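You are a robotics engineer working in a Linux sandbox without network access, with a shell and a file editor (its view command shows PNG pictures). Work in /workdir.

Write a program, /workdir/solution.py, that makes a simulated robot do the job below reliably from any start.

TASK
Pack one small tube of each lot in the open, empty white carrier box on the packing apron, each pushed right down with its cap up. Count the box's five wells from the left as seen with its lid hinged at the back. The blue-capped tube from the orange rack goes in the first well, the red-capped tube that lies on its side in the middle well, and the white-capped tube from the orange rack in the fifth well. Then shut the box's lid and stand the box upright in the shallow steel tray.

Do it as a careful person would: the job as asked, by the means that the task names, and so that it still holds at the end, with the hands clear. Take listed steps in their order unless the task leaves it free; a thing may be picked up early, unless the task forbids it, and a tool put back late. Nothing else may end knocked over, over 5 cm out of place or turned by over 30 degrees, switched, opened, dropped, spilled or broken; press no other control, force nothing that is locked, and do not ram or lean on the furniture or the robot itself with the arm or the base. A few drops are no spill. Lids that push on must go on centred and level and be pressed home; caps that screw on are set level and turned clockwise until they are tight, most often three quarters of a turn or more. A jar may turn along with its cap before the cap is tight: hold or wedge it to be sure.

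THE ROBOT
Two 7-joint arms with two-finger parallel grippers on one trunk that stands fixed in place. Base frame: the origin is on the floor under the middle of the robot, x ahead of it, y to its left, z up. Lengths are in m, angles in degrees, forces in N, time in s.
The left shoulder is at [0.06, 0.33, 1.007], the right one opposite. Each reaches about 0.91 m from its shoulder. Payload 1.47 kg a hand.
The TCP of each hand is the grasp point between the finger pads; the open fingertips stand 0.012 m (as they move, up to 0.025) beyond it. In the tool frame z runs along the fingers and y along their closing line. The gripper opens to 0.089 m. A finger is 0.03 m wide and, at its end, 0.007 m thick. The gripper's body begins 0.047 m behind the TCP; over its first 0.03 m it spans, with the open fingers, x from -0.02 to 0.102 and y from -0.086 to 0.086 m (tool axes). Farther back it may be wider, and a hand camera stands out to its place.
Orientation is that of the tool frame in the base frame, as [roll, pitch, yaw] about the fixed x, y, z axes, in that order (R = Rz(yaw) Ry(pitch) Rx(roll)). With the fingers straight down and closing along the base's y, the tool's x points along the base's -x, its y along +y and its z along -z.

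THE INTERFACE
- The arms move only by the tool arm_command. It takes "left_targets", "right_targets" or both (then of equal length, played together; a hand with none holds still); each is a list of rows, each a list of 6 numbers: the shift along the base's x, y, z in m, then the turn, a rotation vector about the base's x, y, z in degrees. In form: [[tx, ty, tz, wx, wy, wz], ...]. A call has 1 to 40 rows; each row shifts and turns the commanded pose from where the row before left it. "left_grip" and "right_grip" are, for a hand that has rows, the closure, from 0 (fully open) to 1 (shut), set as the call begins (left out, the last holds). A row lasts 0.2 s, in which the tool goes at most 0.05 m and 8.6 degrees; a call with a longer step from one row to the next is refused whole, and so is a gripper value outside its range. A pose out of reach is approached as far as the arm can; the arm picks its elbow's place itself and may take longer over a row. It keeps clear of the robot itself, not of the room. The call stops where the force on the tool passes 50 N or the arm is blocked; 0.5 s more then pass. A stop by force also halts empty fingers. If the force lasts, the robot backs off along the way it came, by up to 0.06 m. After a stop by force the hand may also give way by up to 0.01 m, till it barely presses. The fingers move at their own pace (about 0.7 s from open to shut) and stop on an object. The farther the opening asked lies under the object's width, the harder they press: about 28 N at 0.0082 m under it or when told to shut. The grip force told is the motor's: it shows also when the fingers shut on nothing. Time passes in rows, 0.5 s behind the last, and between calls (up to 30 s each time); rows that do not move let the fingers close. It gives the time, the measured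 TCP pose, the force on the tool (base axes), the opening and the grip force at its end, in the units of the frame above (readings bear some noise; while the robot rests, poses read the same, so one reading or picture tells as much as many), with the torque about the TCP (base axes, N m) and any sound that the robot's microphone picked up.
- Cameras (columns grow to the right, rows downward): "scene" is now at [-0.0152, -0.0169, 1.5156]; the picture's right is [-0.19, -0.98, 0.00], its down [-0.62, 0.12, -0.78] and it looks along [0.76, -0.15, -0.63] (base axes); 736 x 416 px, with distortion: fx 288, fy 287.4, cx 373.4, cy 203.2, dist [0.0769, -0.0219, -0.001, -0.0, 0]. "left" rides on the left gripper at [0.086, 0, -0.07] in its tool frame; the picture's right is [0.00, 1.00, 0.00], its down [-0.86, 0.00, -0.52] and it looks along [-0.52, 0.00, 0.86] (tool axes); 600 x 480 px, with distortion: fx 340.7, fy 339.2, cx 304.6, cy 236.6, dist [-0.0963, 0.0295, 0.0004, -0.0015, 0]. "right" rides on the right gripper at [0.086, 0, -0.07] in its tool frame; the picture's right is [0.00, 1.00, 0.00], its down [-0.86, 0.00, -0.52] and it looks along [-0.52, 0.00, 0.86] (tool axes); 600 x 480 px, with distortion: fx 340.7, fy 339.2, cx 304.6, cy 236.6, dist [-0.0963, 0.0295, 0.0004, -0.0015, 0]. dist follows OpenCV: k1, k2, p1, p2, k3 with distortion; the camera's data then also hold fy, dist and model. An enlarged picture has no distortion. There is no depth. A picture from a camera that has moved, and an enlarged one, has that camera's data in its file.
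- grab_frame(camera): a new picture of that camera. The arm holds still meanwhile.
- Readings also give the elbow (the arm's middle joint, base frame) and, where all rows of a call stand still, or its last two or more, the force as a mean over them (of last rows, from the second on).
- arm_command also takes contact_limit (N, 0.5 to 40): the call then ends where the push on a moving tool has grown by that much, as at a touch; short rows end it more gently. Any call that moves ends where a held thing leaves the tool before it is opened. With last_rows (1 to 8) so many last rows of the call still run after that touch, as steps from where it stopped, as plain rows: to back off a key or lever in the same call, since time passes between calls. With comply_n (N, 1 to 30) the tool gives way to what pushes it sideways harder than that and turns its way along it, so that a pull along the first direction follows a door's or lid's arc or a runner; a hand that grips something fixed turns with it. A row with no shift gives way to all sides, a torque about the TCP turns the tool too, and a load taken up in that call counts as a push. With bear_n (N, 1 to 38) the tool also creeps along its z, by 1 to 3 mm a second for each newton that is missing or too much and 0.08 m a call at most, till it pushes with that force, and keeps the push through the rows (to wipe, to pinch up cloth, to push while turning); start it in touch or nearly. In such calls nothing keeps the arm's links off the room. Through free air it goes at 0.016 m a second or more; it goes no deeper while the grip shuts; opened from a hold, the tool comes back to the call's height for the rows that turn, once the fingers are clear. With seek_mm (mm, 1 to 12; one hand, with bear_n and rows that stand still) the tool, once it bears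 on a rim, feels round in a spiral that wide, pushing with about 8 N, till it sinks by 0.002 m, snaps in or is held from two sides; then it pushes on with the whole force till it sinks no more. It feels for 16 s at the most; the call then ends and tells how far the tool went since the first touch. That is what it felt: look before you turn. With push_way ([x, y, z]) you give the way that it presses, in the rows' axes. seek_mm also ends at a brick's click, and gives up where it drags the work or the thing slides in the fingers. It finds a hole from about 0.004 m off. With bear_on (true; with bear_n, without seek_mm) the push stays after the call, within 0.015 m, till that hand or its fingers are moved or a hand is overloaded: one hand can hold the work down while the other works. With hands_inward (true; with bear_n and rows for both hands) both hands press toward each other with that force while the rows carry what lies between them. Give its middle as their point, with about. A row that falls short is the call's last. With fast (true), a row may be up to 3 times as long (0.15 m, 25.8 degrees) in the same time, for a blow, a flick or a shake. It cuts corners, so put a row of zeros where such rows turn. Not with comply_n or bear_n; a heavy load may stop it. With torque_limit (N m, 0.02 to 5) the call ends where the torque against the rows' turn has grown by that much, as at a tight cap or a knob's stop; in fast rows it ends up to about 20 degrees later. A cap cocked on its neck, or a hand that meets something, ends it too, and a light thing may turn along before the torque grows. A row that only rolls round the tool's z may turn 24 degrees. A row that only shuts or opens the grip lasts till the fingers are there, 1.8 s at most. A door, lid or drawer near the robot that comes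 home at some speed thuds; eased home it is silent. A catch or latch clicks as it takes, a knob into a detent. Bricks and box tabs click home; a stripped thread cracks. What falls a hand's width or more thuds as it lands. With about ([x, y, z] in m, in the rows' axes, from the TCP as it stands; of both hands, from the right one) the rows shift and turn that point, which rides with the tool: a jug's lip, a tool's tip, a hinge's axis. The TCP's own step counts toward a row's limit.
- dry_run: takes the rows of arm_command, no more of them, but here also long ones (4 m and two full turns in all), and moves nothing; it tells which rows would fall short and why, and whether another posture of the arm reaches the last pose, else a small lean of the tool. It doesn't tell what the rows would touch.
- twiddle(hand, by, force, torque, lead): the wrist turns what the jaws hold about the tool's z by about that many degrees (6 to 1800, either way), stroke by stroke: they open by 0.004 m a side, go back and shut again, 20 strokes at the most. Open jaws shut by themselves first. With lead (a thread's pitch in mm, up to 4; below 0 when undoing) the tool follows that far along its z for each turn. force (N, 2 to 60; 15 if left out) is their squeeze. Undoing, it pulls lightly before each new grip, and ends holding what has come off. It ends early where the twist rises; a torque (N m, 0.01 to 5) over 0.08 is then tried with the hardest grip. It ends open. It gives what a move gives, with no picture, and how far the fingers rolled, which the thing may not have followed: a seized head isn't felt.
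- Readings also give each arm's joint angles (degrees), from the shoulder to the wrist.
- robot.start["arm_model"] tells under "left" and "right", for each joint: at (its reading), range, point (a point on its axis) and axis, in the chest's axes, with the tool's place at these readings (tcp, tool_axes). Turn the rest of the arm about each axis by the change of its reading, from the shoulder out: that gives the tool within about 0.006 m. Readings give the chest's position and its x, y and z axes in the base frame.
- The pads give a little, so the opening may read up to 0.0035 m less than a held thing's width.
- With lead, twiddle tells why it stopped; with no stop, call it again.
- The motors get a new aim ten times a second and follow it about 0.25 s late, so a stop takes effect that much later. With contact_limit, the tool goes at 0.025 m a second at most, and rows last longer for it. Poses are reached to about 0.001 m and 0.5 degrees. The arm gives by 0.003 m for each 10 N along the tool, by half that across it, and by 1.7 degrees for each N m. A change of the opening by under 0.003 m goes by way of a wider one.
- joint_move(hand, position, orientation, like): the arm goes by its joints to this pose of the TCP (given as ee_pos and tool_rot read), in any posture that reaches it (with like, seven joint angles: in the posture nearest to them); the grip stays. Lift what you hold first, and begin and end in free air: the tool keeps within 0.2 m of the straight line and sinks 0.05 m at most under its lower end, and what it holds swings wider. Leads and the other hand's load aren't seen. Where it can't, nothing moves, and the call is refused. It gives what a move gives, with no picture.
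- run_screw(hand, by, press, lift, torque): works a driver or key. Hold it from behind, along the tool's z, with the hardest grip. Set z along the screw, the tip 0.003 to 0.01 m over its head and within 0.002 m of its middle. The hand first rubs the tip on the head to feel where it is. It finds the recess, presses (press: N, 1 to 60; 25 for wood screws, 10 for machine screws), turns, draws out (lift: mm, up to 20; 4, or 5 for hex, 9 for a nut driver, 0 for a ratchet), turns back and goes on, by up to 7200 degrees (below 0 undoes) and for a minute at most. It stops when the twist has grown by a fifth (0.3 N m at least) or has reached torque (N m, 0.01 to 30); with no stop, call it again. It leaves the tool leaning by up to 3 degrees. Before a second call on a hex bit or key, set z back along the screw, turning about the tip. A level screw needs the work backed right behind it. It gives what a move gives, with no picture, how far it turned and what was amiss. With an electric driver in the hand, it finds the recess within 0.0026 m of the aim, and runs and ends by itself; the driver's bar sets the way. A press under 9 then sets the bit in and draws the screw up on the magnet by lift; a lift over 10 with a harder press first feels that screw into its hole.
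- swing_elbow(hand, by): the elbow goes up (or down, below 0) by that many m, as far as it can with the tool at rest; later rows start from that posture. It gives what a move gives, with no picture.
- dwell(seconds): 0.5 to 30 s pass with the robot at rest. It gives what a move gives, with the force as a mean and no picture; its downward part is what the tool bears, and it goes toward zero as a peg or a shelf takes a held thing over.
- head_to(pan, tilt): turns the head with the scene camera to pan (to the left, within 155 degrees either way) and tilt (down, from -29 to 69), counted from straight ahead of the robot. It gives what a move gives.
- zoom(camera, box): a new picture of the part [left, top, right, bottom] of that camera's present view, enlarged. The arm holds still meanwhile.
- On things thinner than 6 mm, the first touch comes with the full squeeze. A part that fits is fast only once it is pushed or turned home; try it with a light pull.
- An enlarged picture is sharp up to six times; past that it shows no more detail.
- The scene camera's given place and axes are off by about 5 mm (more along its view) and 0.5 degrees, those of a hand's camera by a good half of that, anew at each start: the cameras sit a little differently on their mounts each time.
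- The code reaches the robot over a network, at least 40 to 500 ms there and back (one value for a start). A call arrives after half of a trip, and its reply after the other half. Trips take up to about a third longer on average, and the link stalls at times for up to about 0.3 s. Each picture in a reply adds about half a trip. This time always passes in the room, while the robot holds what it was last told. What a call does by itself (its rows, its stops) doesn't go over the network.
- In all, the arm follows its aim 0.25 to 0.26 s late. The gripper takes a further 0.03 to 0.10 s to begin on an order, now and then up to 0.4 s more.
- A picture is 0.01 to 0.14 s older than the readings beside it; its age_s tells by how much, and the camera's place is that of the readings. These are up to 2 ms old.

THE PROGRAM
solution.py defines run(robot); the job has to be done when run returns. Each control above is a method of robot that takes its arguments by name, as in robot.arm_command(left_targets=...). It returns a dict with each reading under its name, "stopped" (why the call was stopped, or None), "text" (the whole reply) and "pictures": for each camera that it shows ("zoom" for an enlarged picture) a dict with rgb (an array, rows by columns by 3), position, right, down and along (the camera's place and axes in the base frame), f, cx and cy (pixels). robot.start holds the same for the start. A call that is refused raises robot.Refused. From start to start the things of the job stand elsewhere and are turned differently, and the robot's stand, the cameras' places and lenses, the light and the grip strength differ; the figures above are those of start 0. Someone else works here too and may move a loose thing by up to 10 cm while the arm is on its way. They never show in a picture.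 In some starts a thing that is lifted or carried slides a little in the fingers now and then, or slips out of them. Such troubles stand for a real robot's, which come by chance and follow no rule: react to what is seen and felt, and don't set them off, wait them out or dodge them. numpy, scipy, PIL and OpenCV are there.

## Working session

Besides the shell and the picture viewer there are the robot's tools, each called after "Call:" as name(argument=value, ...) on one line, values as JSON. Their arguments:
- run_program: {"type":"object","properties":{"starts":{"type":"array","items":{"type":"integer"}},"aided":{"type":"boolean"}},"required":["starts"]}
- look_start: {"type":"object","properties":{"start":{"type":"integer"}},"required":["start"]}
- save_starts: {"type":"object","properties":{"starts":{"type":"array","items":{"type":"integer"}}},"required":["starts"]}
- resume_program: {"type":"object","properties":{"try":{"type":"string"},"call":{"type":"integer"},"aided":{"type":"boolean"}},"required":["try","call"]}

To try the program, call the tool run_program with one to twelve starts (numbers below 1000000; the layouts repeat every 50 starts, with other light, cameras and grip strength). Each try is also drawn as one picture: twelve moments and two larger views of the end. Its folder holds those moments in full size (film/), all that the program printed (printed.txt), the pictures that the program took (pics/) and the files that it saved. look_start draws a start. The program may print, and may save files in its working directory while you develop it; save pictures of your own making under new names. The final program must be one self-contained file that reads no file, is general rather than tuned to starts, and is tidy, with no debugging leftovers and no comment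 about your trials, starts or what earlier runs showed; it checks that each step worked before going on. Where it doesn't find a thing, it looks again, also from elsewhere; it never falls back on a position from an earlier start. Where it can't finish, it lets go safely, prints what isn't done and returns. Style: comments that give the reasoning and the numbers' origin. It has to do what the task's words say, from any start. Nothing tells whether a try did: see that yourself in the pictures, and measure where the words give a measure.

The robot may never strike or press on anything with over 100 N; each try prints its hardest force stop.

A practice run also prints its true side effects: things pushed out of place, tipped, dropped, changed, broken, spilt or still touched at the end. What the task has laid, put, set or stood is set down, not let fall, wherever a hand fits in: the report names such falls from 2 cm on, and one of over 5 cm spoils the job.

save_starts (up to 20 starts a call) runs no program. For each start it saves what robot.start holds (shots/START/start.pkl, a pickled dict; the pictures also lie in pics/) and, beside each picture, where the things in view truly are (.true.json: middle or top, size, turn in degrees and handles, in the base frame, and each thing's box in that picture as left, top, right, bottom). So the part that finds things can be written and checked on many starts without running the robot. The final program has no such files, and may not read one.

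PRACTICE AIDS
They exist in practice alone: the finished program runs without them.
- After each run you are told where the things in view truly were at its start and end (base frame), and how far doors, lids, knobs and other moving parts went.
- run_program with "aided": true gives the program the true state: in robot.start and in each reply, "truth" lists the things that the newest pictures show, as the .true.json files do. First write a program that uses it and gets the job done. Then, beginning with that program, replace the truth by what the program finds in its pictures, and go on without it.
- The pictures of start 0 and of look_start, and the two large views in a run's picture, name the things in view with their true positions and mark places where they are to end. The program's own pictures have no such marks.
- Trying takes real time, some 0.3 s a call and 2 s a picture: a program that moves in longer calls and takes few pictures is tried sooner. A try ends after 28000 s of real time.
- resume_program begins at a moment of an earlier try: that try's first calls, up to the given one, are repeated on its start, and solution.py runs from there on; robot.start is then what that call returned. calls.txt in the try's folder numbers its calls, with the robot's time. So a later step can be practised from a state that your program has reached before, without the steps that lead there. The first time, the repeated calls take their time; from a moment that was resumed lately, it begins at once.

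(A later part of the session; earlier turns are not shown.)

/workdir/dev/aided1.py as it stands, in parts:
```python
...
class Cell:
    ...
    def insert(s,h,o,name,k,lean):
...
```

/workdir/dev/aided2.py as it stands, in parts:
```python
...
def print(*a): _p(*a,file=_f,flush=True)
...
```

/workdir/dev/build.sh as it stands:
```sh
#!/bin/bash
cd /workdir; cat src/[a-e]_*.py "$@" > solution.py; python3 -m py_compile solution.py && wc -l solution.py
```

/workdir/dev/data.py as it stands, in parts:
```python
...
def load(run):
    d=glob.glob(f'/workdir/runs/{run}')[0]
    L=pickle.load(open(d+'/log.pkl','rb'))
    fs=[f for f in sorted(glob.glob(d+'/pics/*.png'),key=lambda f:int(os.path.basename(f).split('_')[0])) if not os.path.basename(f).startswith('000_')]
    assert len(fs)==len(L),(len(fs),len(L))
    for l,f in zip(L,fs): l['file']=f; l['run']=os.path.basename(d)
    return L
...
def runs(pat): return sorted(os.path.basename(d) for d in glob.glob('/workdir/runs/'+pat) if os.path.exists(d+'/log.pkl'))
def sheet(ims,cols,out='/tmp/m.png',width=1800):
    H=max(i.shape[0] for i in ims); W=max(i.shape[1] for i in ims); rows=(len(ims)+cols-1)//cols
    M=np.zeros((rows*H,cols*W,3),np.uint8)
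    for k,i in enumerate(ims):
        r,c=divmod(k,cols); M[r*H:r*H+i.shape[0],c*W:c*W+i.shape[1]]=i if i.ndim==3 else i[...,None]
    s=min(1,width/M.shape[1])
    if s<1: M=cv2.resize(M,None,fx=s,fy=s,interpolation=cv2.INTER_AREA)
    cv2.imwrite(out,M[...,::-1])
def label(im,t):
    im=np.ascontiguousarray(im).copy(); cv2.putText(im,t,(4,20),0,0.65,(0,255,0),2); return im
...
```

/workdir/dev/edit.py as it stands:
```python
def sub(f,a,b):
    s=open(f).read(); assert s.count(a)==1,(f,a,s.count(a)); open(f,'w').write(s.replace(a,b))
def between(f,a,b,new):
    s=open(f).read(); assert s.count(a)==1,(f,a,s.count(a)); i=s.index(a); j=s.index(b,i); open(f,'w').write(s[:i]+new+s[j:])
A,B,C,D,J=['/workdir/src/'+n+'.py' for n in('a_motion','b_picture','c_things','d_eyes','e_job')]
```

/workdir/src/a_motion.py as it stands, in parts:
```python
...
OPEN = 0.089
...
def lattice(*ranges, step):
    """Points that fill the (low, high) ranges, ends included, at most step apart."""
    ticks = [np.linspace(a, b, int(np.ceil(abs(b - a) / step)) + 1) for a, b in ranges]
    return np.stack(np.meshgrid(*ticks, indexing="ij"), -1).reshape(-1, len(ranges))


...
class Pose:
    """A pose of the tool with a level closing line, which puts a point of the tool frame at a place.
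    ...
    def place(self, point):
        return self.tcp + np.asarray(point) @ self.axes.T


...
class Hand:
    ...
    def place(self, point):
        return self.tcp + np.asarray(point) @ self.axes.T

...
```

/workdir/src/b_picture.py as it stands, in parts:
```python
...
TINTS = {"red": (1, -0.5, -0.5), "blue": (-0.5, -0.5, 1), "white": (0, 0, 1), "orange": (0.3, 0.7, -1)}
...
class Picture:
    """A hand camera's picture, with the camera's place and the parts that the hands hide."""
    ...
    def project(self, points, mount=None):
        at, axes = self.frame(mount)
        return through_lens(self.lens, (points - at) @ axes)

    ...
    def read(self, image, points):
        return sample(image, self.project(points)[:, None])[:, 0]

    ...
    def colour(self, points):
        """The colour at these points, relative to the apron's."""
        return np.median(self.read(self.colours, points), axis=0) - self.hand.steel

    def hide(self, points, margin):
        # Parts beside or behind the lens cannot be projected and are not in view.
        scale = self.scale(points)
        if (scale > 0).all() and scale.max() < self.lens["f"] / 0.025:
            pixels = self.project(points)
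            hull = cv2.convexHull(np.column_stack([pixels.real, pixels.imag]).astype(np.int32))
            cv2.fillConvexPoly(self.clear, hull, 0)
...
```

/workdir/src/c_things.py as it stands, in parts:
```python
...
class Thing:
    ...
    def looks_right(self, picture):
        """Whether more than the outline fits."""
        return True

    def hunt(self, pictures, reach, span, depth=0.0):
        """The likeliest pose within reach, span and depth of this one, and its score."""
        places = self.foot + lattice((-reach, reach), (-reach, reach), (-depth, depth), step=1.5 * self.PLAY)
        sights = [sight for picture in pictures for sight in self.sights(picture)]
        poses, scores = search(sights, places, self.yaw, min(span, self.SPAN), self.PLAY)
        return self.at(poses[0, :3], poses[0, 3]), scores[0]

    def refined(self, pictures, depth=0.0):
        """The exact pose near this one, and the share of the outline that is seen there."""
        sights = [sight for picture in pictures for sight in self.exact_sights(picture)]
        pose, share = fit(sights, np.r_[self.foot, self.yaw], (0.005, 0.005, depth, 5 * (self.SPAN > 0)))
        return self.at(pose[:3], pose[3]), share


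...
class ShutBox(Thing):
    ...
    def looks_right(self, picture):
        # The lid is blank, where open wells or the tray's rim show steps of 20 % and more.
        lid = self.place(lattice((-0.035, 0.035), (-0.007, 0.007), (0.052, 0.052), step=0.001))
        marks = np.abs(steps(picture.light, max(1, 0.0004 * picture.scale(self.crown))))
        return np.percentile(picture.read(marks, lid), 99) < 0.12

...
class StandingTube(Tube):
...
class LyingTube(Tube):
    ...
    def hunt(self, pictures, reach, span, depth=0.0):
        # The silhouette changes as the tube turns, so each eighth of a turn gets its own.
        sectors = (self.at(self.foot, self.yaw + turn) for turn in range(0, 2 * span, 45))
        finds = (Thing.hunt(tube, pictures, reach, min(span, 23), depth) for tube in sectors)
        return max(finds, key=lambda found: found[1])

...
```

Call:
run_program(starts=[30,31,32,33,34])

```text
start 30: the program ran to its end; ended at 586 s after 332 calls; force stops 0; side effects: none; picture: runs/034_start30/film.png
truly, at the start (base frame, m): small tube middle [0.807, -0.186, 0.846], turned -90.0 degrees; first well of the carrier box in dial pocket 4 top [0.707, 0.069, 0.822], turned 71.0 degrees; racked small tube middle [0.807, -0.108, 0.846], turned -90.0 degrees; last well of the carrier box in dial pocket 4 top [0.727, 0.125, 0.822], turned 71.0 degrees; red-capped old-lot tube middle [0.703, 0.003, 0.826], turned 0.0 degrees; middle well of the carrier box in dial pocket 4 top [0.717, 0.097, 0.822], turned 71.0 degrees; box lid middle [0.701, 0.103, 0.883], turned to 120.0 degrees (shut 0.0, open 115.0); carrier box middle [0.717, 0.097, 0.845], turned 71.0 degrees; steel tray middle [0.681, -0.327, 0.828], turned -35.0 degrees
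truly, at the end (base frame, m): small tube middle [0.705, -0.343, 0.849], turned 136.0 degrees; first well of the carrier box in dial pocket 4 top [0.705, -0.343, 0.826], turned 145.0 degrees; racked small tube middle [0.655, -0.308, 0.849], turned 120.0 degrees; last well of the carrier box in dial pocket 4 top [0.655, -0.309, 0.826], turned 145.0 degrees; red-capped old-lot tube middle [0.68, -0.325, 0.849], turned -139.0 degrees; middle well of the carrier box in dial pocket 4 top [0.68, -0.326, 0.826], turned 145.0 degrees; box lid middle [0.681, -0.324, 0.875], turned to 0.0 degrees (shut 0.0, open 115.0); carrier box middle [0.68, -0.326, 0.849], turned 145.0 degrees; steel tray middle [0.681, -0.327, 0.828], turned -35.0 degrees; print button middle [0.813, -0.565, 0.9], slid to -0.0 (shut 0.0, open 0.004); index button middle [0.845, 0.463, 0.895], slid to -0.0 (shut 0.0, open 0.004); check button middle [0.845, 0.399, 0.895], slid to -0.0 (shut 0.0, open 0.004); reset button middle [0.845, 0.527, 0.895], slid to -0.0 (shut 0.0, open 0.004); emergency stop button middle [0.85, 0.591, 0.916], slid to 0.0 (shut 0.0, open 0.007); label printer middle [0.851, -0.535, 0.857], turned -90.0 degrees; printer lid middle [0.891, -0.535, 0.902], turned to -0.0 degrees (shut 0.0, open 105.0)
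truly, parts that move: box lid turns from 0 (shut) to 115 (open) degrees: 120 at the start, -0 to 120.3 on the way, 0 at the end; print button slides from 0 (shut) to 4 (open) mm: -0 at the start, -0 to -0 on the way, -0 at the end; printer lid turns from 0 (shut) to 105 (open) degrees: -0 at the start, -0 to -0 on the way, -0 at the end; box lid turns from 0 (shut) to 115 (open) degrees: 120 at the start, 120 to 120 on the way, 120 at the end; top drawer slides from 0 (shut) to 340 (open) mm: 0 at the start, 0 to 0 on the way, 0 at the end; check button slides from 0 (shut) to 4 (open) mm: -0 at the start, -0 to -0 on the way, -0 at the end; box lid turns from 0 (shut) to 115 (open) degrees: -0 at the start, -0 to -0 on the way, -0 at the end; index button slides from 0 (shut) to 4 (open) mm: -0 at the start, -0 to -0 on the way, -0 at the end
Done: the three tubes are packed, and the shut box stands in the tray.

start 31: the program ran to its end; ended at 719 s after 425 calls; force stops 0; side effects: none; picture: runs/034_start31/film.png
truly, at the start (base frame, m): small tube middle [0.807, -0.136, 0.846], turned -90.0 degrees; first well of the carrier box in dial pocket 4 top [0.706, 0.127, 0.822], turned -15.0 degrees; racked small tube middle [0.807, -0.058, 0.846], turned -90.0 degrees; last well of the carrier box in dial pocket 4 top [0.764, 0.112, 0.822], turned -15.0 degrees; red-capped old-lot tube middle [0.703, 0.053, 0.826], turned 0.0 degrees; middle well of the carrier box in dial pocket 4 top [0.735, 0.12, 0.822], turned -15.0 degrees; box lid middle [0.739, 0.136, 0.883], turned to 120.0 degrees (shut 0.0, open 115.0); carrier box middle [0.735, 0.12, 0.845], turned -15.0 degrees; steel tray middle [0.576, -0.351, 0.828], turned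 165.0 degrees
truly, at the end (base frame, m): small tube middle [0.603, -0.358, 0.849], turned 146.0 degrees; first well of the carrier box in dial pocket 4 top [0.604, -0.358, 0.826], turned 165.0 degrees; racked small tube middle [0.546, -0.342, 0.849], turned 140.0 degrees; last well of the carrier box in dial pocket 4 top [0.546, -0.342, 0.826], turned 165.0 degrees; red-capped old-lot tube middle [0.575, -0.349, 0.849], turned -120.0 degrees; middle well of the carrier box in dial pocket 4 top [0.575, -0.35, 0.826], turned 165.0 degrees; box lid middle [0.575, -0.348, 0.875], turned to 0.0 degrees (shut 0.0, open 115.0); carrier box middle [0.575, -0.35, 0.849], turned 165.0 degrees; steel tray middle [0.576, -0.351, 0.828], turned 165.0 degrees; check button middle [0.846, 0.448, 0.895], slid to -0.0 (shut 0.0, open 0.004); index button middle [0.846, 0.513, 0.895], slid to -0.0 (shut 0.0, open 0.004); reset button middle [0.846, 0.577, 0.895], slid to -0.0 (shut 0.0, open 0.004); label printer middle [0.851, -0.485, 0.857], turned -90.0 degrees; emergency stop button middle [0.85, 0.641, 0.916], slid to 0.0 (shut 0.0, open 0.007); printer lid middle [0.891, -0.485, 0.902], turned to -0.0 degrees (shut 0.0, open 105.0); label printer cord middle [0.845, -0.623, 0.831]
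truly, parts that move: box lid turns from 0 (shut) to 115 (open) degrees: 120 at the start, -0 to 120.2 on the way, 0 at the end; print button slides from 0 (shut) to 4 (open) mm: -0 at the start, -0 to -0 on the way, -0 at the end; top drawer slides from 0 (shut) to 340 (open) mm: 0 at the start, 0 to 0 on the way, 0 at the end; check button slides from 0 (shut) to 4 (open) mm: -0 at the start, -0 to -0 on the way, -0 at the end; check scale tare button slides from 0 (shut) to 2 (open) mm: -0 at the start, -0 to -0 on the way, -0 at the end; printer lid turns from 0 (shut) to 105 (open) degrees: -0 at the start, -0 to -0 on the way, -0 at the end; box lid turns from 0 (shut) to 115 (open) degrees: 120 at the start, 120 to 120 on the way, 120 at the end; box lid turns from 0 (shut) to 115 (open) degrees: -0 at the start, -0 to -0 on the way, -0 at the end
Trouble: the left hand lost what it held
Done: the three tubes are packed, and the shut box stands in the tray.

start 32: the program ran to its end; ended at 492 s after 318 calls; force stops 0; side effects: none; picture: runs/034_start32/film.png
truly, at the start (base frame, m): small tube middle [0.807, -0.186, 0.846], turned -90.0 degrees; first well of the carrier box in dial pocket 4 top [0.698, 0.168, 0.822], turned -58.0 degrees; racked small tube middle [0.807, -0.108, 0.846], turned -90.0 degrees; last well of the carrier box in dial pocket 4 top [0.73, 0.116, 0.822], turned -58.0 degrees; red-capped old-lot tube middle [0.703, 0.003, 0.826], turned 0.0 degrees; middle well of the carrier box in dial pocket 4 top [0.714, 0.142, 0.822], turned -58.0 degrees; box lid middle [0.728, 0.151, 0.883], turned to 120.0 degrees (shut 0.0, open 115.0); carrier box middle [0.714, 0.142, 0.845], turned -58.0 degrees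; steel tray middle [0.664, -0.4, 0.828], turned 90.0 degrees; print button middle [0.813, -0.565, 0.9], slid to -0.0 (shut 0.0, open 0.004); reject bin middle [0.765, -0.86, 0.855], turned -94.0 degrees; label printer cord middle [0.846, -0.672, 0.831]
truly, at the end (base frame, m): small tube middle [0.663, -0.429, 0.849], turned 81.0 degrees; first well of the carrier box in dial pocket 4 top [0.662, -0.428, 0.826], turned 90.0 degrees; racked small tube middle [0.663, -0.368, 0.849], turned 48.0 degrees; last well of the carrier box in dial pocket 4 top [0.662, -0.368, 0.826], turned 90.0 degrees; red-capped old-lot tube middle [0.662, -0.399, 0.849], turned 164.0 degrees; middle well of the carrier box in dial pocket 4 top [0.662, -0.398, 0.826], turned 90.0 degrees; box lid middle [0.664, -0.398, 0.875], turned to 0.0 degrees (shut 0.0, open 115.0); carrier box middle [0.662, -0.398, 0.849], turned 90.0 degrees; steel tray middle [0.664, -0.4, 0.828], turned 90.0 degrees; index button middle [0.845, 0.463, 0.895], slid to -0.0 (shut 0.0, open 0.004); check button middle [0.845, 0.399, 0.895], slid to -0.0 (shut 0.0, open 0.004); reset button middle [0.845, 0.527, 0.895], slid to -0.0 (shut 0.0, open 0.004); emergency stop button middle [0.85, 0.591, 0.916], slid to 0.0 (shut 0.0, open 0.007); label printer middle [0.851, -0.535, 0.857], turned -90.0 degrees; printer lid middle [0.891, -0.535, 0.902], turned to -0.0 degrees (shut 0.0, open 105.0)
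truly, parts that move: box lid turns from 0 (shut) to 115 (open) degrees: 120 at the start, -0 to 120.3 on the way, 0 at the end; print button slides from 0 (shut) to 4 (open) mm: -0 at the start, -0 to -0 on the way, -0 at the end; printer lid turns from 0 (shut) to 105 (open) degrees: -0 at the start, -0 to -0 on the way, -0 at the end; box lid turns from 0 (shut) to 115 (open) degrees: 120 at the start, 120 to 120 on the way, 120 at the end; check button slides from 0 (shut) to 4 (open) mm: -0 at the start, -0 to -0 on the way, -0 at the end; top drawer slides from 0 (shut) to 340 (open) mm: 0 at the start, 0 to 0 on the way, 0 at the end; index button slides from 0 (shut) to 4 (open) mm: -0 at the start, -0 to -0 on the way, -0 at the end; box lid turns from 0 (shut) to 115 (open) degrees: -0 at the start, -0 to -0 on the way, -0 at the end
Trouble: the white tube is not seen where it should be
Done: the three tubes are packed, and the shut box stands in the tray.

start 33: the program ran to its end; ended at 505 s after 291 calls; force stops 0; side effects: none; picture: runs/034_start33/film.png
truly, at the start (base frame, m): small tube middle [0.757, -0.186, 0.846], turned -90.0 degrees; first well of the carrier box in dial pocket 4 top [0.688, 0.057, 0.822], turned 113.0 degrees; racked small tube middle [0.757, -0.108, 0.846], turned -90.0 degrees; last well of the carrier box in dial pocket 4 top [0.664, 0.112, 0.822], turned 113.0 degrees; red-capped old-lot tube middle [0.653, 0.003, 0.826], turned 0.0 degrees; middle well of the carrier box in dial pocket 4 top [0.676, 0.085, 0.822], turned 113.0 degrees; box lid middle [0.66, 0.078, 0.883], turned to 120.0 degrees (shut 0.0, open 115.0); carrier box middle [0.676, 0.085, 0.845], turned 113.0 degrees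; steel tray middle [0.54, -0.05, 0.828], turned 23.0 degrees; print button middle [0.763, -0.565, 0.9], slid to -0.0 (shut 0.0, open 0.004); reject bin middle [0.715, -0.86, 0.855], turned -94.0 degrees; label printer cord middle [0.795, -0.673, 0.831]; shipping carton left flap middle [0.712, -0.969, 0.904], turned to 7.0 degrees (shut -90.0, open 60.0); label printer middle [0.801, -0.535, 0.857], turned -90.0 degrees; label printer plug middle [0.852, -0.728, 0.872], turned -90.0 degrees; printer lid middle [0.841, -0.535, 0.902], turned to -0.0 degrees (shut 0.0, open 105.0)
truly, at the end (base frame, m): small tube middle [0.566, -0.041, 0.849], turned -173.0 degrees; first well of the carrier box in dial pocket 4 top [0.566, -0.041, 0.826], turned -158.0 degrees; racked small tube middle [0.511, -0.064, 0.849], turned -178.0 degrees; last well of the carrier box in dial pocket 4 top [0.51, -0.063, 0.826], turned -158.0 degrees; red-capped old-lot tube middle [0.538, -0.053, 0.849], turned -83.0 degrees; middle well of the carrier box in dial pocket 4 top [0.538, -0.052, 0.826], turned -158.0 degrees; box lid middle [0.537, -0.05, 0.875], turned to -0.0 degrees (shut 0.0, open 115.0); carrier box middle [0.538, -0.052, 0.849], turned -158.0 degrees; steel tray middle [0.54, -0.05, 0.828], turned 23.0 degrees; print button middle [0.763, -0.565, 0.9], slid to -0.0 (shut 0.0, open 0.004); index button middle [0.796, 0.463, 0.895], slid to -0.0 (shut 0.0, open 0.004); check button middle [0.796, 0.398, 0.895], slid to -0.0 (shut 0.0, open 0.004); reset button middle [0.796, 0.527, 0.895], slid to -0.0 (shut 0.0, open 0.004); emergency stop button middle [0.8, 0.591, 0.916], slid to 0.0 (shut 0.0, open 0.007); label printer middle [0.801, -0.535, 0.857], turned -90.0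 degrees; printer lid middle [0.841, -0.535, 0.902], turned to -0.0 degrees (shut 0.0, open 105.0)
truly, parts that move: box lid turns from 0 (shut) to 115 (open) degrees: 120 at the start, -0 to 122.2 on the way, -0 at the end; print button slides from 0 (shut) to 4 (open) mm: -0 at the start, -0 to -0 on the way, -0 at the end; shipping carton left flap turns from -90 (shut) to 60 (open) degrees: 7 at the start, 7 to 7 on the way, 7 at the end; printer lid turns from 0 (shut) to 105 (open) degrees: -0 at the start, -0 to -0 on the way, -0 at the end; check button slides from 0 (shut) to 4 (open) mm: -0 at the start, -0 to -0 on the way, -0 at the end; top drawer slides from 0 (shut) to 340 (open) mm: 0 at the start, 0 to 0 on the way, 0 at the end; check scale tare button slides from 0 (shut) to 2 (open) mm: -0 at the start, -0 to -0 on the way, -0 at the end; box lid turns from 0 (shut) to 115 (open) degrees: 120 at the start, 120 to 120 on the way, 120 at the end
Done: the three tubes are packed, and the shut box stands in the tray.

start 34: the program ran to its end; ended at 546 s after 286 calls; force stops 0; side effects: none; picture: runs/034_start34/film.png
truly, at the start (base frame, m): small tube middle [0.757, -0.136, 0.846], turned -90.0 degrees; first well of the carrier box in dial pocket 4 top [0.601, 0.11, 0.822], turned 54.0 degrees; racked small tube middle [0.757, -0.058, 0.846], turned -90.0 degrees; last well of the carrier box in dial pocket 4 top [0.637, 0.158, 0.822], turned 54.0 degrees; red-capped old-lot tube middle [0.653, 0.053, 0.826], turned 0.0 degrees; middle well of the carrier box in dial pocket 4 top [0.619, 0.134, 0.822], turned 54.0 degrees; box lid middle [0.605, 0.144, 0.883], turned to 120.0 degrees (shut 0.0, open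 115.0); carrier box middle [0.619, 0.134, 0.845], turned 54.0 degrees; steel tray middle [0.618, -0.186, 0.828], turned 9.0 degrees; print button middle [0.763, -0.515, 0.9], slid to -0.0 (shut 0.0, open 0.004); reject bin middle [0.715, -0.81, 0.855], turned -94.0 degrees; shipping carton left flap middle [0.712, -0.919, 0.904], turned to 7.0 degrees (shut -90.0, open 60.0); label printer cord middle [0.795, -0.623, 0.831]; label printer plug middle [0.852, -0.678, 0.872], turned -90.0 degrees; shipping carton front flap middle [0.664, -0.997, 0.909], turned to 6.0 degrees (shut -90.0, open 60.0)
truly, at the end (base frame, m): small tube middle [0.649, -0.183, 0.849], turned 167.0 degrees; first well of the carrier box in dial pocket 4 top [0.648, -0.182, 0.826], turned -171.0 degrees; racked small tube middle [0.588, -0.192, 0.849], turned 176.0 degrees; last well of the carrier box in dial pocket 4 top [0.588, -0.192, 0.826], turned -171.0 degrees; red-capped old-lot tube middle [0.619, -0.187, 0.849], turned -104.0 degrees; middle well of the carrier box in dial pocket 4 top [0.618, -0.187, 0.826], turned -171.0 degrees; box lid middle [0.618, -0.185, 0.875], turned to 0.0 degrees (shut 0.0, open 115.0); carrier box middle [0.618, -0.187, 0.849], turned -171.0 degrees; steel tray middle [0.618, -0.186, 0.828], turned 9.0 degrees; print button middle [0.763, -0.515, 0.9], slid to -0.0 (shut 0.0, open 0.004); check button middle [0.796, 0.448, 0.895], slid to -0.0 (shut 0.0, open 0.004); index button middle [0.796, 0.513, 0.895], slid to -0.0 (shut 0.0, open 0.004); reset button middle [0.796, 0.577, 0.895], slid to -0.0 (shut 0.0, open 0.004); label printer middle [0.801, -0.485, 0.857], turned -90.0 degrees; printer lid middle [0.841, -0.485, 0.902], turned to -0.0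 degrees (shut 0.0, open 105.0); emergency stop button middle [0.8, 0.641, 0.916], slid to 0.0 (shut 0.0, open 0.007)
truly, parts that move: box lid turns from 0 (shut) to 115 (open) degrees: 120 at the start, -0 to 120.3 on the way, 0 at the end; print button slides from 0 (shut) to 4 (open) mm: -0 at the start, -0 to -0 on the way, -0 at the end; shipping carton left flap turns from -90 (shut) to 60 (open) degrees: 7 at the start, 7 to 7 on the way, 7 at the end; shipping carton front flap turns from -90 (shut) to 60 (open) degrees: 6 at the start, 6 to 6 on the way, 6 at the end; printer lid turns from 0 (shut) to 105 (open) degrees: -0 at the start, -0 to -0 on the way, -0 at the end; check scale tare button slides from 0 (shut) to 2 (open) mm: -0 at the start, -0 to -0 on the way, -0 at the end; top drawer slides from 0 (shut) to 340 (open) mm: 0 at the start, 0 to 0 on the way, 0 at the end; check button slides from 0 (shut) to 4 (open) mm: -0 at the start, -0 to -0 on the way, -0 at the end
Done: the three tubes are packed, and the shut box stands in the tray.
```

```bash
cd /workdir; cat > dev/around.py <<'EOF'
"""Pictures around each fresh survey (after a trouble) of unaided runs."""
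import sys; sys.path.insert(0,'/workdir/dev')
from data import *
ims=[]
for r in sys.argv[1].split(','):
    d='/workdir/runs/'+r
    fs=[f for f in sorted(glob.glob(d+'/pics/*.png'),key=lambda f:int(os.path.basename(f).split('_')[0])) if not os.path.basename(f).startswith('000_')]
    ks=[k for k,f in enumerate(fs) if f.endswith('_left.png') and int(os.path.basename(f).split('_')[0])>60]
    print(r,[os.path.basename(fs[k]) for k in ks])
    for k in ks[:int(sys.argv[2])]:
        for f in fs[k-2:k+2]: ims.append(label(cv2.imread(f)[...,::-1],r+' '+os.path.basename(f)))
sheet(ims,4,width=1800)
EOF
python3 dev/around.py 034_start31,034_start32 1
```

```text
034_start31 ['079_left.png', '229_left.png', '260_left.png']
034_start32 ['226_left.png']
```

View /tmp/m.png

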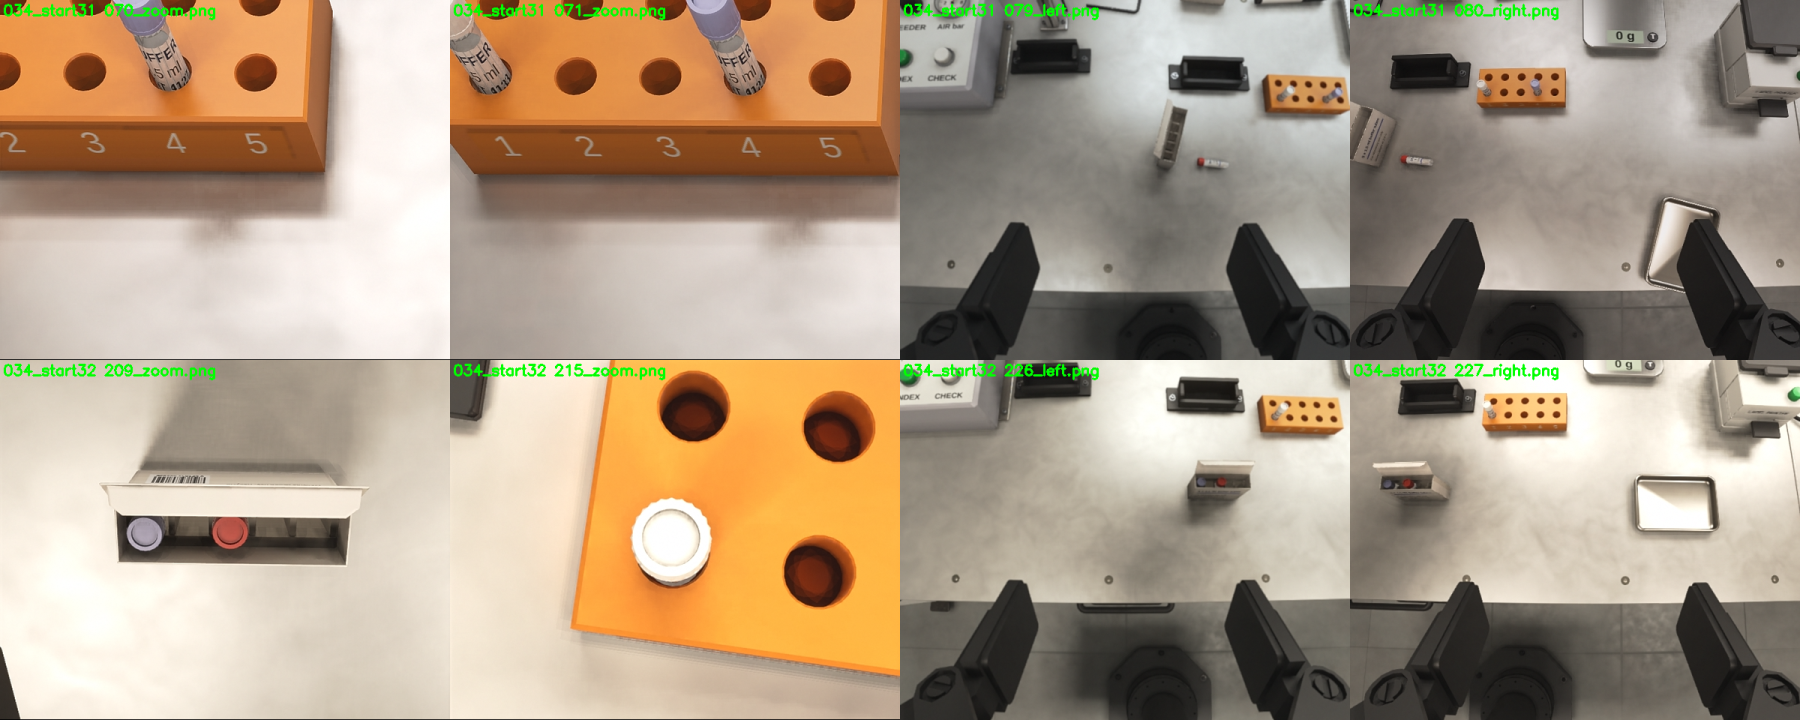

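```bash
cd /workdir; cat runs/034_start32/pics/215_zoom.json | head -c 700; echo; cat > /tmp/r32.py <<'EOF'
exec(open('/workdir/dev/lab.py').read())
import json,types
def rawpic(r,name,hand):
    d=f'/workdir/runs/{r}/pics/'; c=json.load(open(d+name+'.json')); c={k:(np.array(v) if isinstance(v,list) else v) for k,v in c.items()}
    c['rgb']=cv2.imread(d+name+'.png')[...,::-1]
    first=[f for f in sorted(glob.glob(d+f'*_{hand}.png')) if '/000_' not in f][0]
    h=types.SimpleNamespace(offsets=[np.zeros(3)],mount=np.zeros(6),steel=np.log(np.median(cv2.imread(first)[:330,:,::-1].reshape(-1,3),0)+12))
    return Picture(c,h,[])
if __name__=='__main__':
    p=rawpic('034_start32','215_zoom','right'); t=StandingTube([0.807,-0.108,0.823],0,'white')
    g,sc=t.hunt([p],0.012,10,0.006); f,sh=g.refined([p],0.006)
    col=p.colour(f.place(f.CAP+lattice((-0.003,0.003),(-0.003,0.003),(0,0),step=0.002)))
    print(np.round(f.foot,4).tolist(),sc,sh,f.looks_right(p),np.exp(p.hand.steel)-12,np.exp(col+p.hand.steel)-12,col@TINTS['red'],col@TINTS['blue'])
EOF
python3 /tmp/r32.py; python3 - <<'EOF'
import sys; sys.path.insert(0,'/workdir/dev')
from data import *
d='/workdir/runs/034_start31'
fs=[f for f in sorted(glob.glob(d+'/pics/*.png'),key=lambda f:int(os.path.basename(f).split('_')[0]))]
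print(' '.join(os.path.basename(f)[:5] for f in fs))
k=[i for i,f in enumerate(fs) if '229_left' in f][0]
sheet([label(cv2.imread(f)[...,::-1],os.path.basename(f)) for f in fs[k-2:k+2]+fs[3:5]+fs[5:11]],4,width=1800)
EOF
```

```text
{"position": [0.789, -0.1151, 1.0905], "right": [0.1368, -0.9906, -0.004], "down": [-0.9871, -0.136, -0.0846], "along": [0.0833, 0.0156, -0.9964], "f": 1880.6, "cx": 308.5, "cy": 237.0, "age_s": 0.092}
[0.807, -0.1101, 0.825] 0.981269377375532 1.0 True [210. 198. 180.] [254.43 254.57 253.02] -0.09800438089333108 0.11181212905163829
000_s 000_l 000_r 008_l 009_r 010_z 011_z 012_z 014_z 015_z 016_z 017_z 018_z 019_z 020_z 022_z 023_z 024_z 025_z 026_z 027_z 028_z 030_z 031_z 032_z 033_z 034_z 035_z 036_z 038_z 039_z 047_l 048_r 049_z 050_z 051_z 052_z 053_z 054_z 056_z 057_z 058_z 060_z 061_z 062_z 063_z 064_z 065_z 066_z 067_z 069_z 070_z 071_z 079_l 080_r 081_z 083_z 084_z 089_z 093_z 097_z 100_z 104_z 111_z 125_z 132_z 135_z 139_z 142_z 146_z 152_z 156_z 166_z 167_z 171_z 172_z 189_z 190_z 202_z 205_z 229_l 230_r 231_z 232_z 233_z 234_z 236_z 237_z 238_z 239_z 240_z 241_z 242_z 243_z 244_z 245_z 246_z 247_z 248_z 249_z 250_z 251_z 252_z 254_z 260_l 261_r 262_z 263_z 268_z 271_z 274_z 277_z 281_z 284_z 295_z 301_z 315_z 320_z 323_z 335_z 336_z 339_z 340_z 358_z 359_z 373_z 376_z 390_z 391_z 394_z 395_z 412_z 413_z 427_z 450_z 453_z 462_z 467_z 472_z 473_z
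```

View /tmp/m.png

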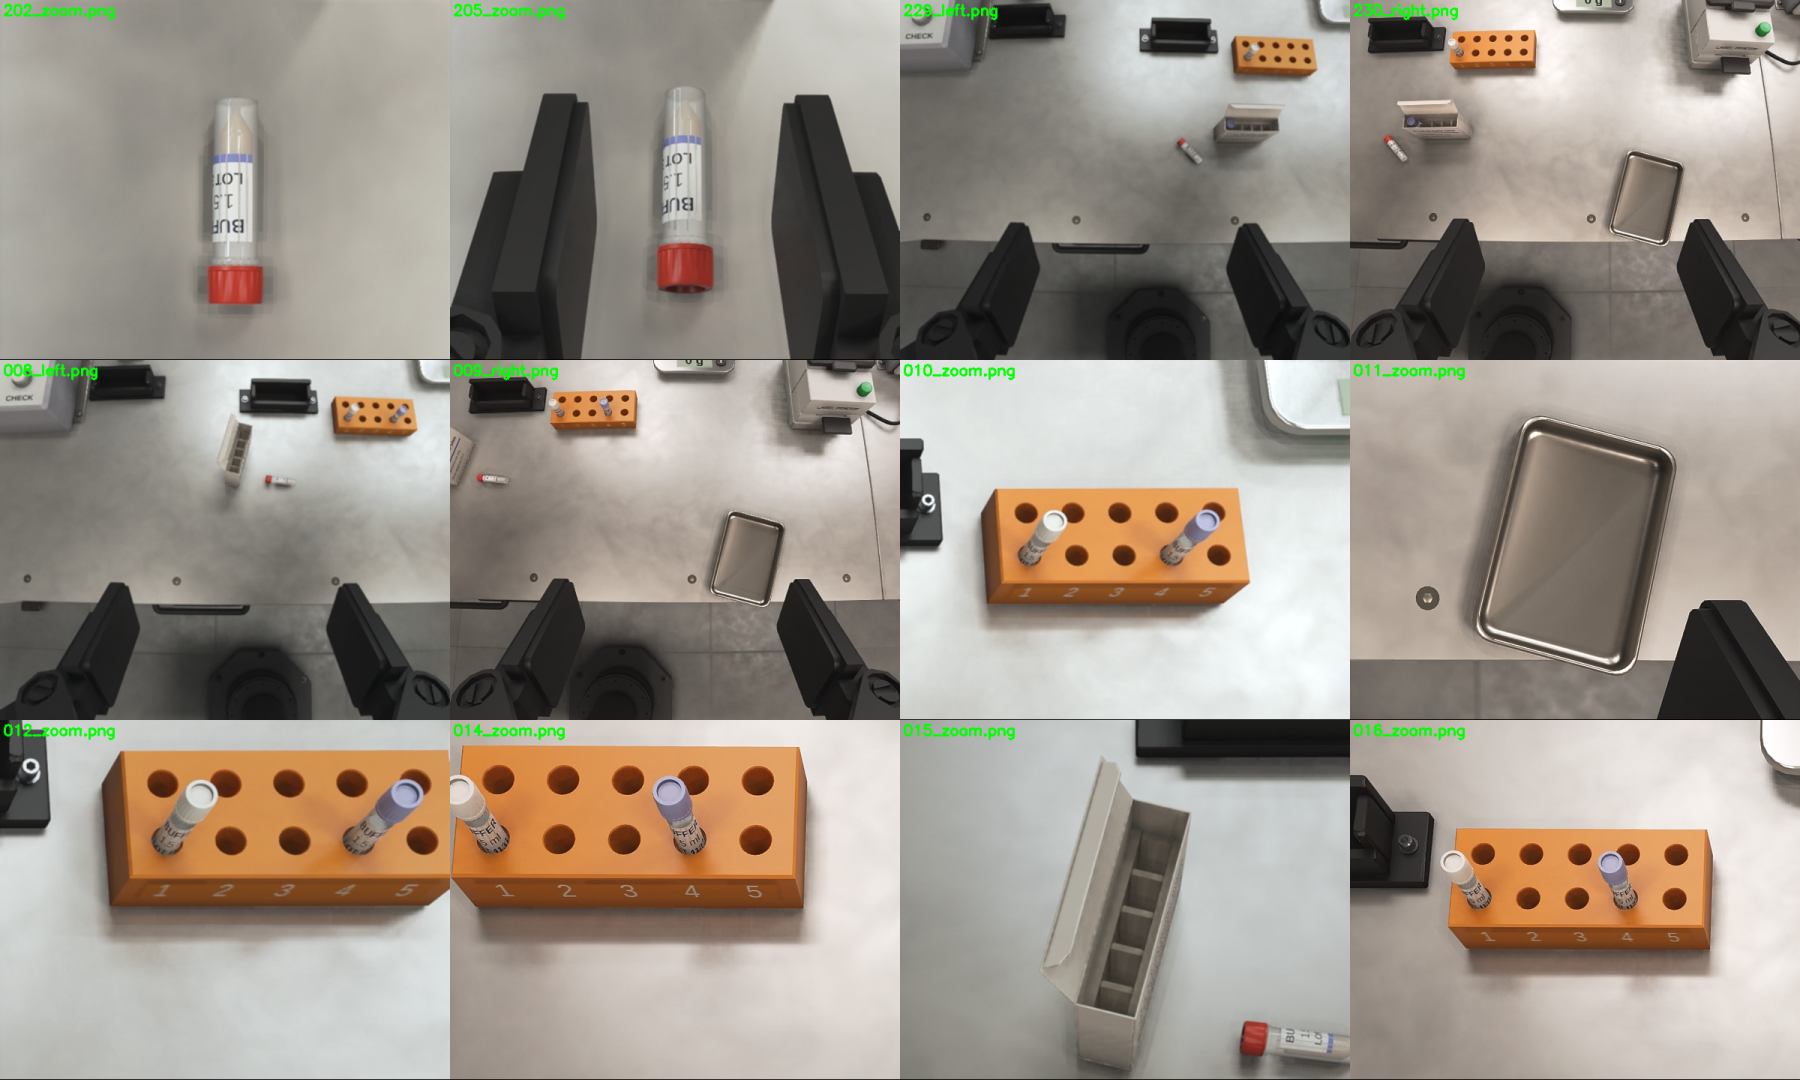

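```bash
cd /workdir; cat > dev/tints.py <<'EOF'
"""Cap tints of the two racked tubes in the unaided runs' zooms, as read now and with clipping allowed for."""
exec(open('/workdir/dev/lab.py').read())
import json,types
RACK={30:(0.807,-0.186),31:(0.807,-0.136),32:(0.807,-0.186),33:(0.757,-0.186),34:(0.757,-0.136)}
def cam(f):
    c=json.load(open(f[:-4]+'.json')); c={k:(np.array(v) if isinstance(v,list) else v) for k,v in c.items()}; c['rgb']=cv2.imread(f)[...,::-1]; return c
for s,(x,y) in RACK.items():
    d=f'/workdir/runs/034_start{s}/pics/'; H={}
    for n,side in(('left',1),('right',-1)):
        pose=Pose([0.53,-0.06+0.19*side,1.10],0,40)
        H[n]=types.SimpleNamespace(offsets=[np.zeros(3)],mount=np.zeros(6),opening=OPEN,place=pose.place)
    for n,h in H.items():
        c=cam([f for f in sorted(glob.glob(d+f'*_{n}.png')) if '/000_' not in f][0]); p=Picture(c,h,H.values()); h.steel=np.median(p.colours[p.clear>0],axis=0)
    out={'blue':[],'white':[]}
    for f in sorted(glob.glob(d+'*_zoom.png')):
        c=json.load(open(f[:-4]+'.json'))
        for name,yy in(('blue',y),('white',y+0.078)):
            t=StandingTube([x,yy,0.823],0,name); v=t.crown-c['position']
            if np.linalg.norm(v)*600/c['f']>0.13: continue
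            n='left' if c['position'][1]>0.05 else 'right'; p=Picture(cam(f),H[n],[]); px=p.project(t.crown)
            if abs(px-(300+240j))>170: continue
            g,sh=t.hunt([p],0.009,0,0.006)[0].refined([p],0.006)
            if sh<0.6: continue
            raw=np.median(p.read(p.colours,g.place(g.CAP+lattice((-0.003,0.003),(-0.003,0.003),(0,0),step=0.002))),0); rel=raw-H[n].steel
            new=np.where(raw>np.log(250+12),rel.max(),rel)
            out[name].append(f"{os.path.basename(f)[:3]}{n[0]} {np.round(np.exp(raw)-12).astype(int).tolist()} {rel@TINTS['blue']:.3f}>{new@TINTS['blue']:.3f}")
    for name,v in out.items(): print(s,name,' | '.join(v[:6]))
EOF
python3 dev/tints.py
```

```text
30 blue 112r [176, 170, 195] 0.267>0.267 | 116r [142, 136, 158] 0.276>0.276
30 white 237r [212, 207, 196] 0.097>0.097 | 240r [205, 196, 180] 0.059>0.059
31 blue 083r [179, 174, 196] 0.217>0.217 | 152r [156, 150, 183] 0.285>0.285 | 156r [128, 124, 151] 0.280>0.280
31 white 373r [237, 226, 217] 0.056>0.056 | 376r [216, 205, 194] 0.042>0.042
32 blue 086r [192, 186, 207] 0.235>0.235 | 089r [176, 169, 198] 0.282>0.282
32 white 215r [254, 255, 253] 0.143>0.000 | 256r [255, 254, 241] 0.095>0.000 | 259r [239, 227, 209] 0.047>0.047
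33 blue 015r [175, 167, 177] 0.218>0.218 | 018r [193, 183, 195] 0.220>0.220 | 112r [177, 167, 187] 0.264>0.264 | 116r [130, 123, 138] 0.269>0.269
33 white 224r [217, 206, 187] 0.070>0.070 | 227r [191, 177, 154] 0.019>0.019
34 blue 093r [161, 160, 196] 0.261>0.261 | 096r [120, 119, 149] 0.275>0.275
34 white 220r [203, 197, 192] 0.034>0.034 | 223r [180, 173, 167] 0.020>0.020
```

```bash
cd /workdir; cat > /tmp/e6.py <<'EOF'
exec(open('/workdir/dev/edit.py').read())
sub(B,'''        """The colour at these points, relative to the apron's."""
        return np.median(self.read(self.colours, points), axis=0) - self.hand.steel
''','''        """The colour at these points, relative to the apron's.

        A channel near 255 is cut off and reads too low, which would tint a white cap. So it
        counts as no darker than the others.
        """
        seen = np.median(self.read(self.colours, points), axis=0)
        relative = seen - self.hand.steel
        return np.where(seen > np.log(250 + 12), relative.max(), relative)
''')
EOF
python3 /tmp/e6.py; dev/build.sh dev/hook.py
```

```text
1763 solution.py
```

Call:
run_program(starts=[21,32], aided=true)

```text
start 21: the program ran to its end; ended at 497 s after 333 calls; force stops 0; side effects: none; picture: runs/035_start21/film.png
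truly, at the start (base frame, m): small tube middle [0.807, -0.186, 0.846], turned -90.0 degrees; first well of the carrier box in dial pocket 4 top [0.73, 0.117, 0.822], turned 125.0 degrees; racked small tube middle [0.807, -0.108, 0.846], turned -90.0 degrees; last well of the carrier box in dial pocket 4 top [0.696, 0.165, 0.822], turned 125.0 degrees; red-capped old-lot tube middle [0.703, 0.003, 0.826], turned 0.0 degrees; middle well of the carrier box in dial pocket 4 top [0.713, 0.141, 0.822], turned 125.0 degrees; box lid middle [0.699, 0.131, 0.883], turned to 120.0 degrees (shut 0.0, open 115.0); carrier box middle [0.713, 0.141, 0.845], turned 125.0 degrees; steel tray middle [0.693, -0.16, 0.828], turned 57.0 degrees; print button middle [0.813, -0.565, 0.9], slid to -0.0 (shut 0.0, open 0.004); reject bin middle [0.765, -0.86, 0.855], turned -94.0 degrees
truly, at the end (base frame, m): small tube middle [0.708, -0.134, 0.849], turned -133.0 degrees; first well of the carrier box in dial pocket 4 top [0.708, -0.135, 0.826], turned -123.0 degrees; racked small tube middle [0.676, -0.185, 0.849], turned -146.0 degrees; last well of the carrier box in dial pocket 4 top [0.676, -0.185, 0.826], turned -123.0 degrees; red-capped old-lot tube middle [0.692, -0.159, 0.849], turned -44.0 degrees; middle well of the carrier box in dial pocket 4 top [0.692, -0.16, 0.826], turned -123.0 degrees; box lid middle [0.69, -0.159, 0.875], turned to 0.0 degrees (shut 0.0, open 115.0); carrier box middle [0.692, -0.16, 0.849], turned -123.0 degrees; steel tray middle [0.693, -0.16, 0.828], turned 57.0 degrees; print button middle [0.813, -0.565, 0.9], slid to -0.0 (shut 0.0, open 0.004); index button middle [0.845, 0.463, 0.895], slid to -0.0 (shut 0.0, open 0.004); check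 button middle [0.845, 0.399, 0.895], slid to -0.0 (shut 0.0, open 0.004); reset button middle [0.845, 0.527, 0.895], slid to -0.0 (shut 0.0, open 0.004); emergency stop button middle [0.85, 0.591, 0.916], slid to 0.0 (shut 0.0, open 0.007); label printer middle [0.851, -0.535, 0.857], turned -90.0 degrees; printer lid middle [0.891, -0.535, 0.902], turned to -0.0 degrees (shut 0.0, open 105.0)
truly, parts that move: box lid turns from 0 (shut) to 115 (open) degrees: 120 at the start, -0 to 120.3 on the way, 0 at the end; print button slides from 0 (shut) to 4 (open) mm: -0 at the start, -0 to -0 on the way, -0 at the end; printer lid turns from 0 (shut) to 105 (open) degrees: -0 at the start, -0 to -0 on the way, -0 at the end; box lid turns from 0 (shut) to 115 (open) degrees: 120 at the start, 120 to 120 on the way, 120 at the end; check button slides from 0 (shut) to 4 (open) mm: -0 at the start, -0 to -0 on the way, -0 at the end; top drawer slides from 0 (shut) to 340 (open) mm: 0 at the start, 0 to 0 on the way, 0 at the end; index button slides from 0 (shut) to 4 (open) mm: -0 at the start, -0 to -0 on the way, -0 at the end; box lid turns from 0 (shut) to 115 (open) degrees: -0 at the start, -0 to -0 on the way, -0 at the end
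497 Done: the three tubes are packed, and the shut box stands in the tray.

start 32: the program ran to its end; ended at 421 s after 274 calls; force stops 0; side effects: none; picture: runs/035_start32/film.png
truly, at the start (base frame, m): small tube middle [0.807, -0.186, 0.846], turned -90.0 degrees; first well of the carrier box in dial pocket 4 top [0.698, 0.168, 0.822], turned -58.0 degrees; racked small tube middle [0.807, -0.108, 0.846], turned -90.0 degrees; last well of the carrier box in dial pocket 4 top [0.73, 0.116, 0.822], turned -58.0 degrees; red-capped old-lot tube middle [0.703, 0.003, 0.826], turned 0.0 degrees; middle well of the carrier box in dial pocket 4 top [0.714, 0.142, 0.822], turned -58.0 degrees; box lid middle [0.728, 0.151, 0.883], turned to 120.0 degrees (shut 0.0, open 115.0); carrier box middle [0.714, 0.142, 0.845], turned -58.0 degrees; steel tray middle [0.664, -0.4, 0.828], turned 90.0 degrees; print button middle [0.813, -0.565, 0.9], slid to -0.0 (shut 0.0, open 0.004); reject bin middle [0.765, -0.86, 0.855], turned -94.0 degrees; label printer cord middle [0.846, -0.672, 0.831]
truly, at the end (base frame, m): small tube middle [0.663, -0.427, 0.849], turned 81.0 degrees; first well of the carrier box in dial pocket 4 top [0.663, -0.428, 0.826], turned 90.0 degrees; racked small tube middle [0.663, -0.368, 0.849], turned 64.0 degrees; last well of the carrier box in dial pocket 4 top [0.663, -0.368, 0.826], turned 90.0 degrees; red-capped old-lot tube middle [0.662, -0.397, 0.849], turned 165.0 degrees; middle well of the carrier box in dial pocket 4 top [0.663, -0.398, 0.826], turned 90.0 degrees; box lid middle [0.665, -0.398, 0.875], turned to 0.0 degrees (shut 0.0, open 115.0); carrier box middle [0.663, -0.398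, 0.849], turned 90.0 degrees; steel tray middle [0.664, -0.4, 0.828], turned 90.0 degrees; index button middle [0.845, 0.463, 0.895], slid to -0.0 (shut 0.0, open 0.004); check button middle [0.845, 0.399, 0.895], slid to -0.0 (shut 0.0, open 0.004); reset button middle [0.845, 0.527, 0.895], slid to -0.0 (shut 0.0, open 0.004); emergency stop button middle [0.85, 0.591, 0.916], slid to 0.0 (shut 0.0, open 0.007); label printer middle [0.851, -0.535, 0.857], turned -90.0 degrees; printer lid middle [0.891, -0.535, 0.902], turned to -0.0 degrees (shut 0.0, open 105.0)
truly, parts that move: box lid turns from 0 (shut) to 115 (open) degrees: 120 at the start, -0 to 120.2 on the way, 0 at the end; print button slides from 0 (shut) to 4 (open) mm: -0 at the start, -0 to -0 on the way, -0 at the end; printer lid turns from 0 (shut) to 105 (open) degrees: -0 at the start, -0 to -0 on the way, -0 at the end; box lid turns from 0 (shut) to 115 (open) degrees: 120 at the start, 120 to 120 on the way, 120 at the end; check button slides from 0 (shut) to 4 (open) mm: -0 at the start, -0 to -0 on the way, -0 at the end; top drawer slides from 0 (shut) to 340 (open) mm: 0 at the start, 0 to 0 on the way, 0 at the end; index button slides from 0 (shut) to 4 (open) mm: -0 at the start, -0 to -0 on the way, -0 at the end; box lid turns from 0 (shut) to 115 (open) degrees: -0 at the start, -0 to -0 on the way, -0 at the end
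421 Done: the three tubes are packed, and the shut box stands in the tray.
```

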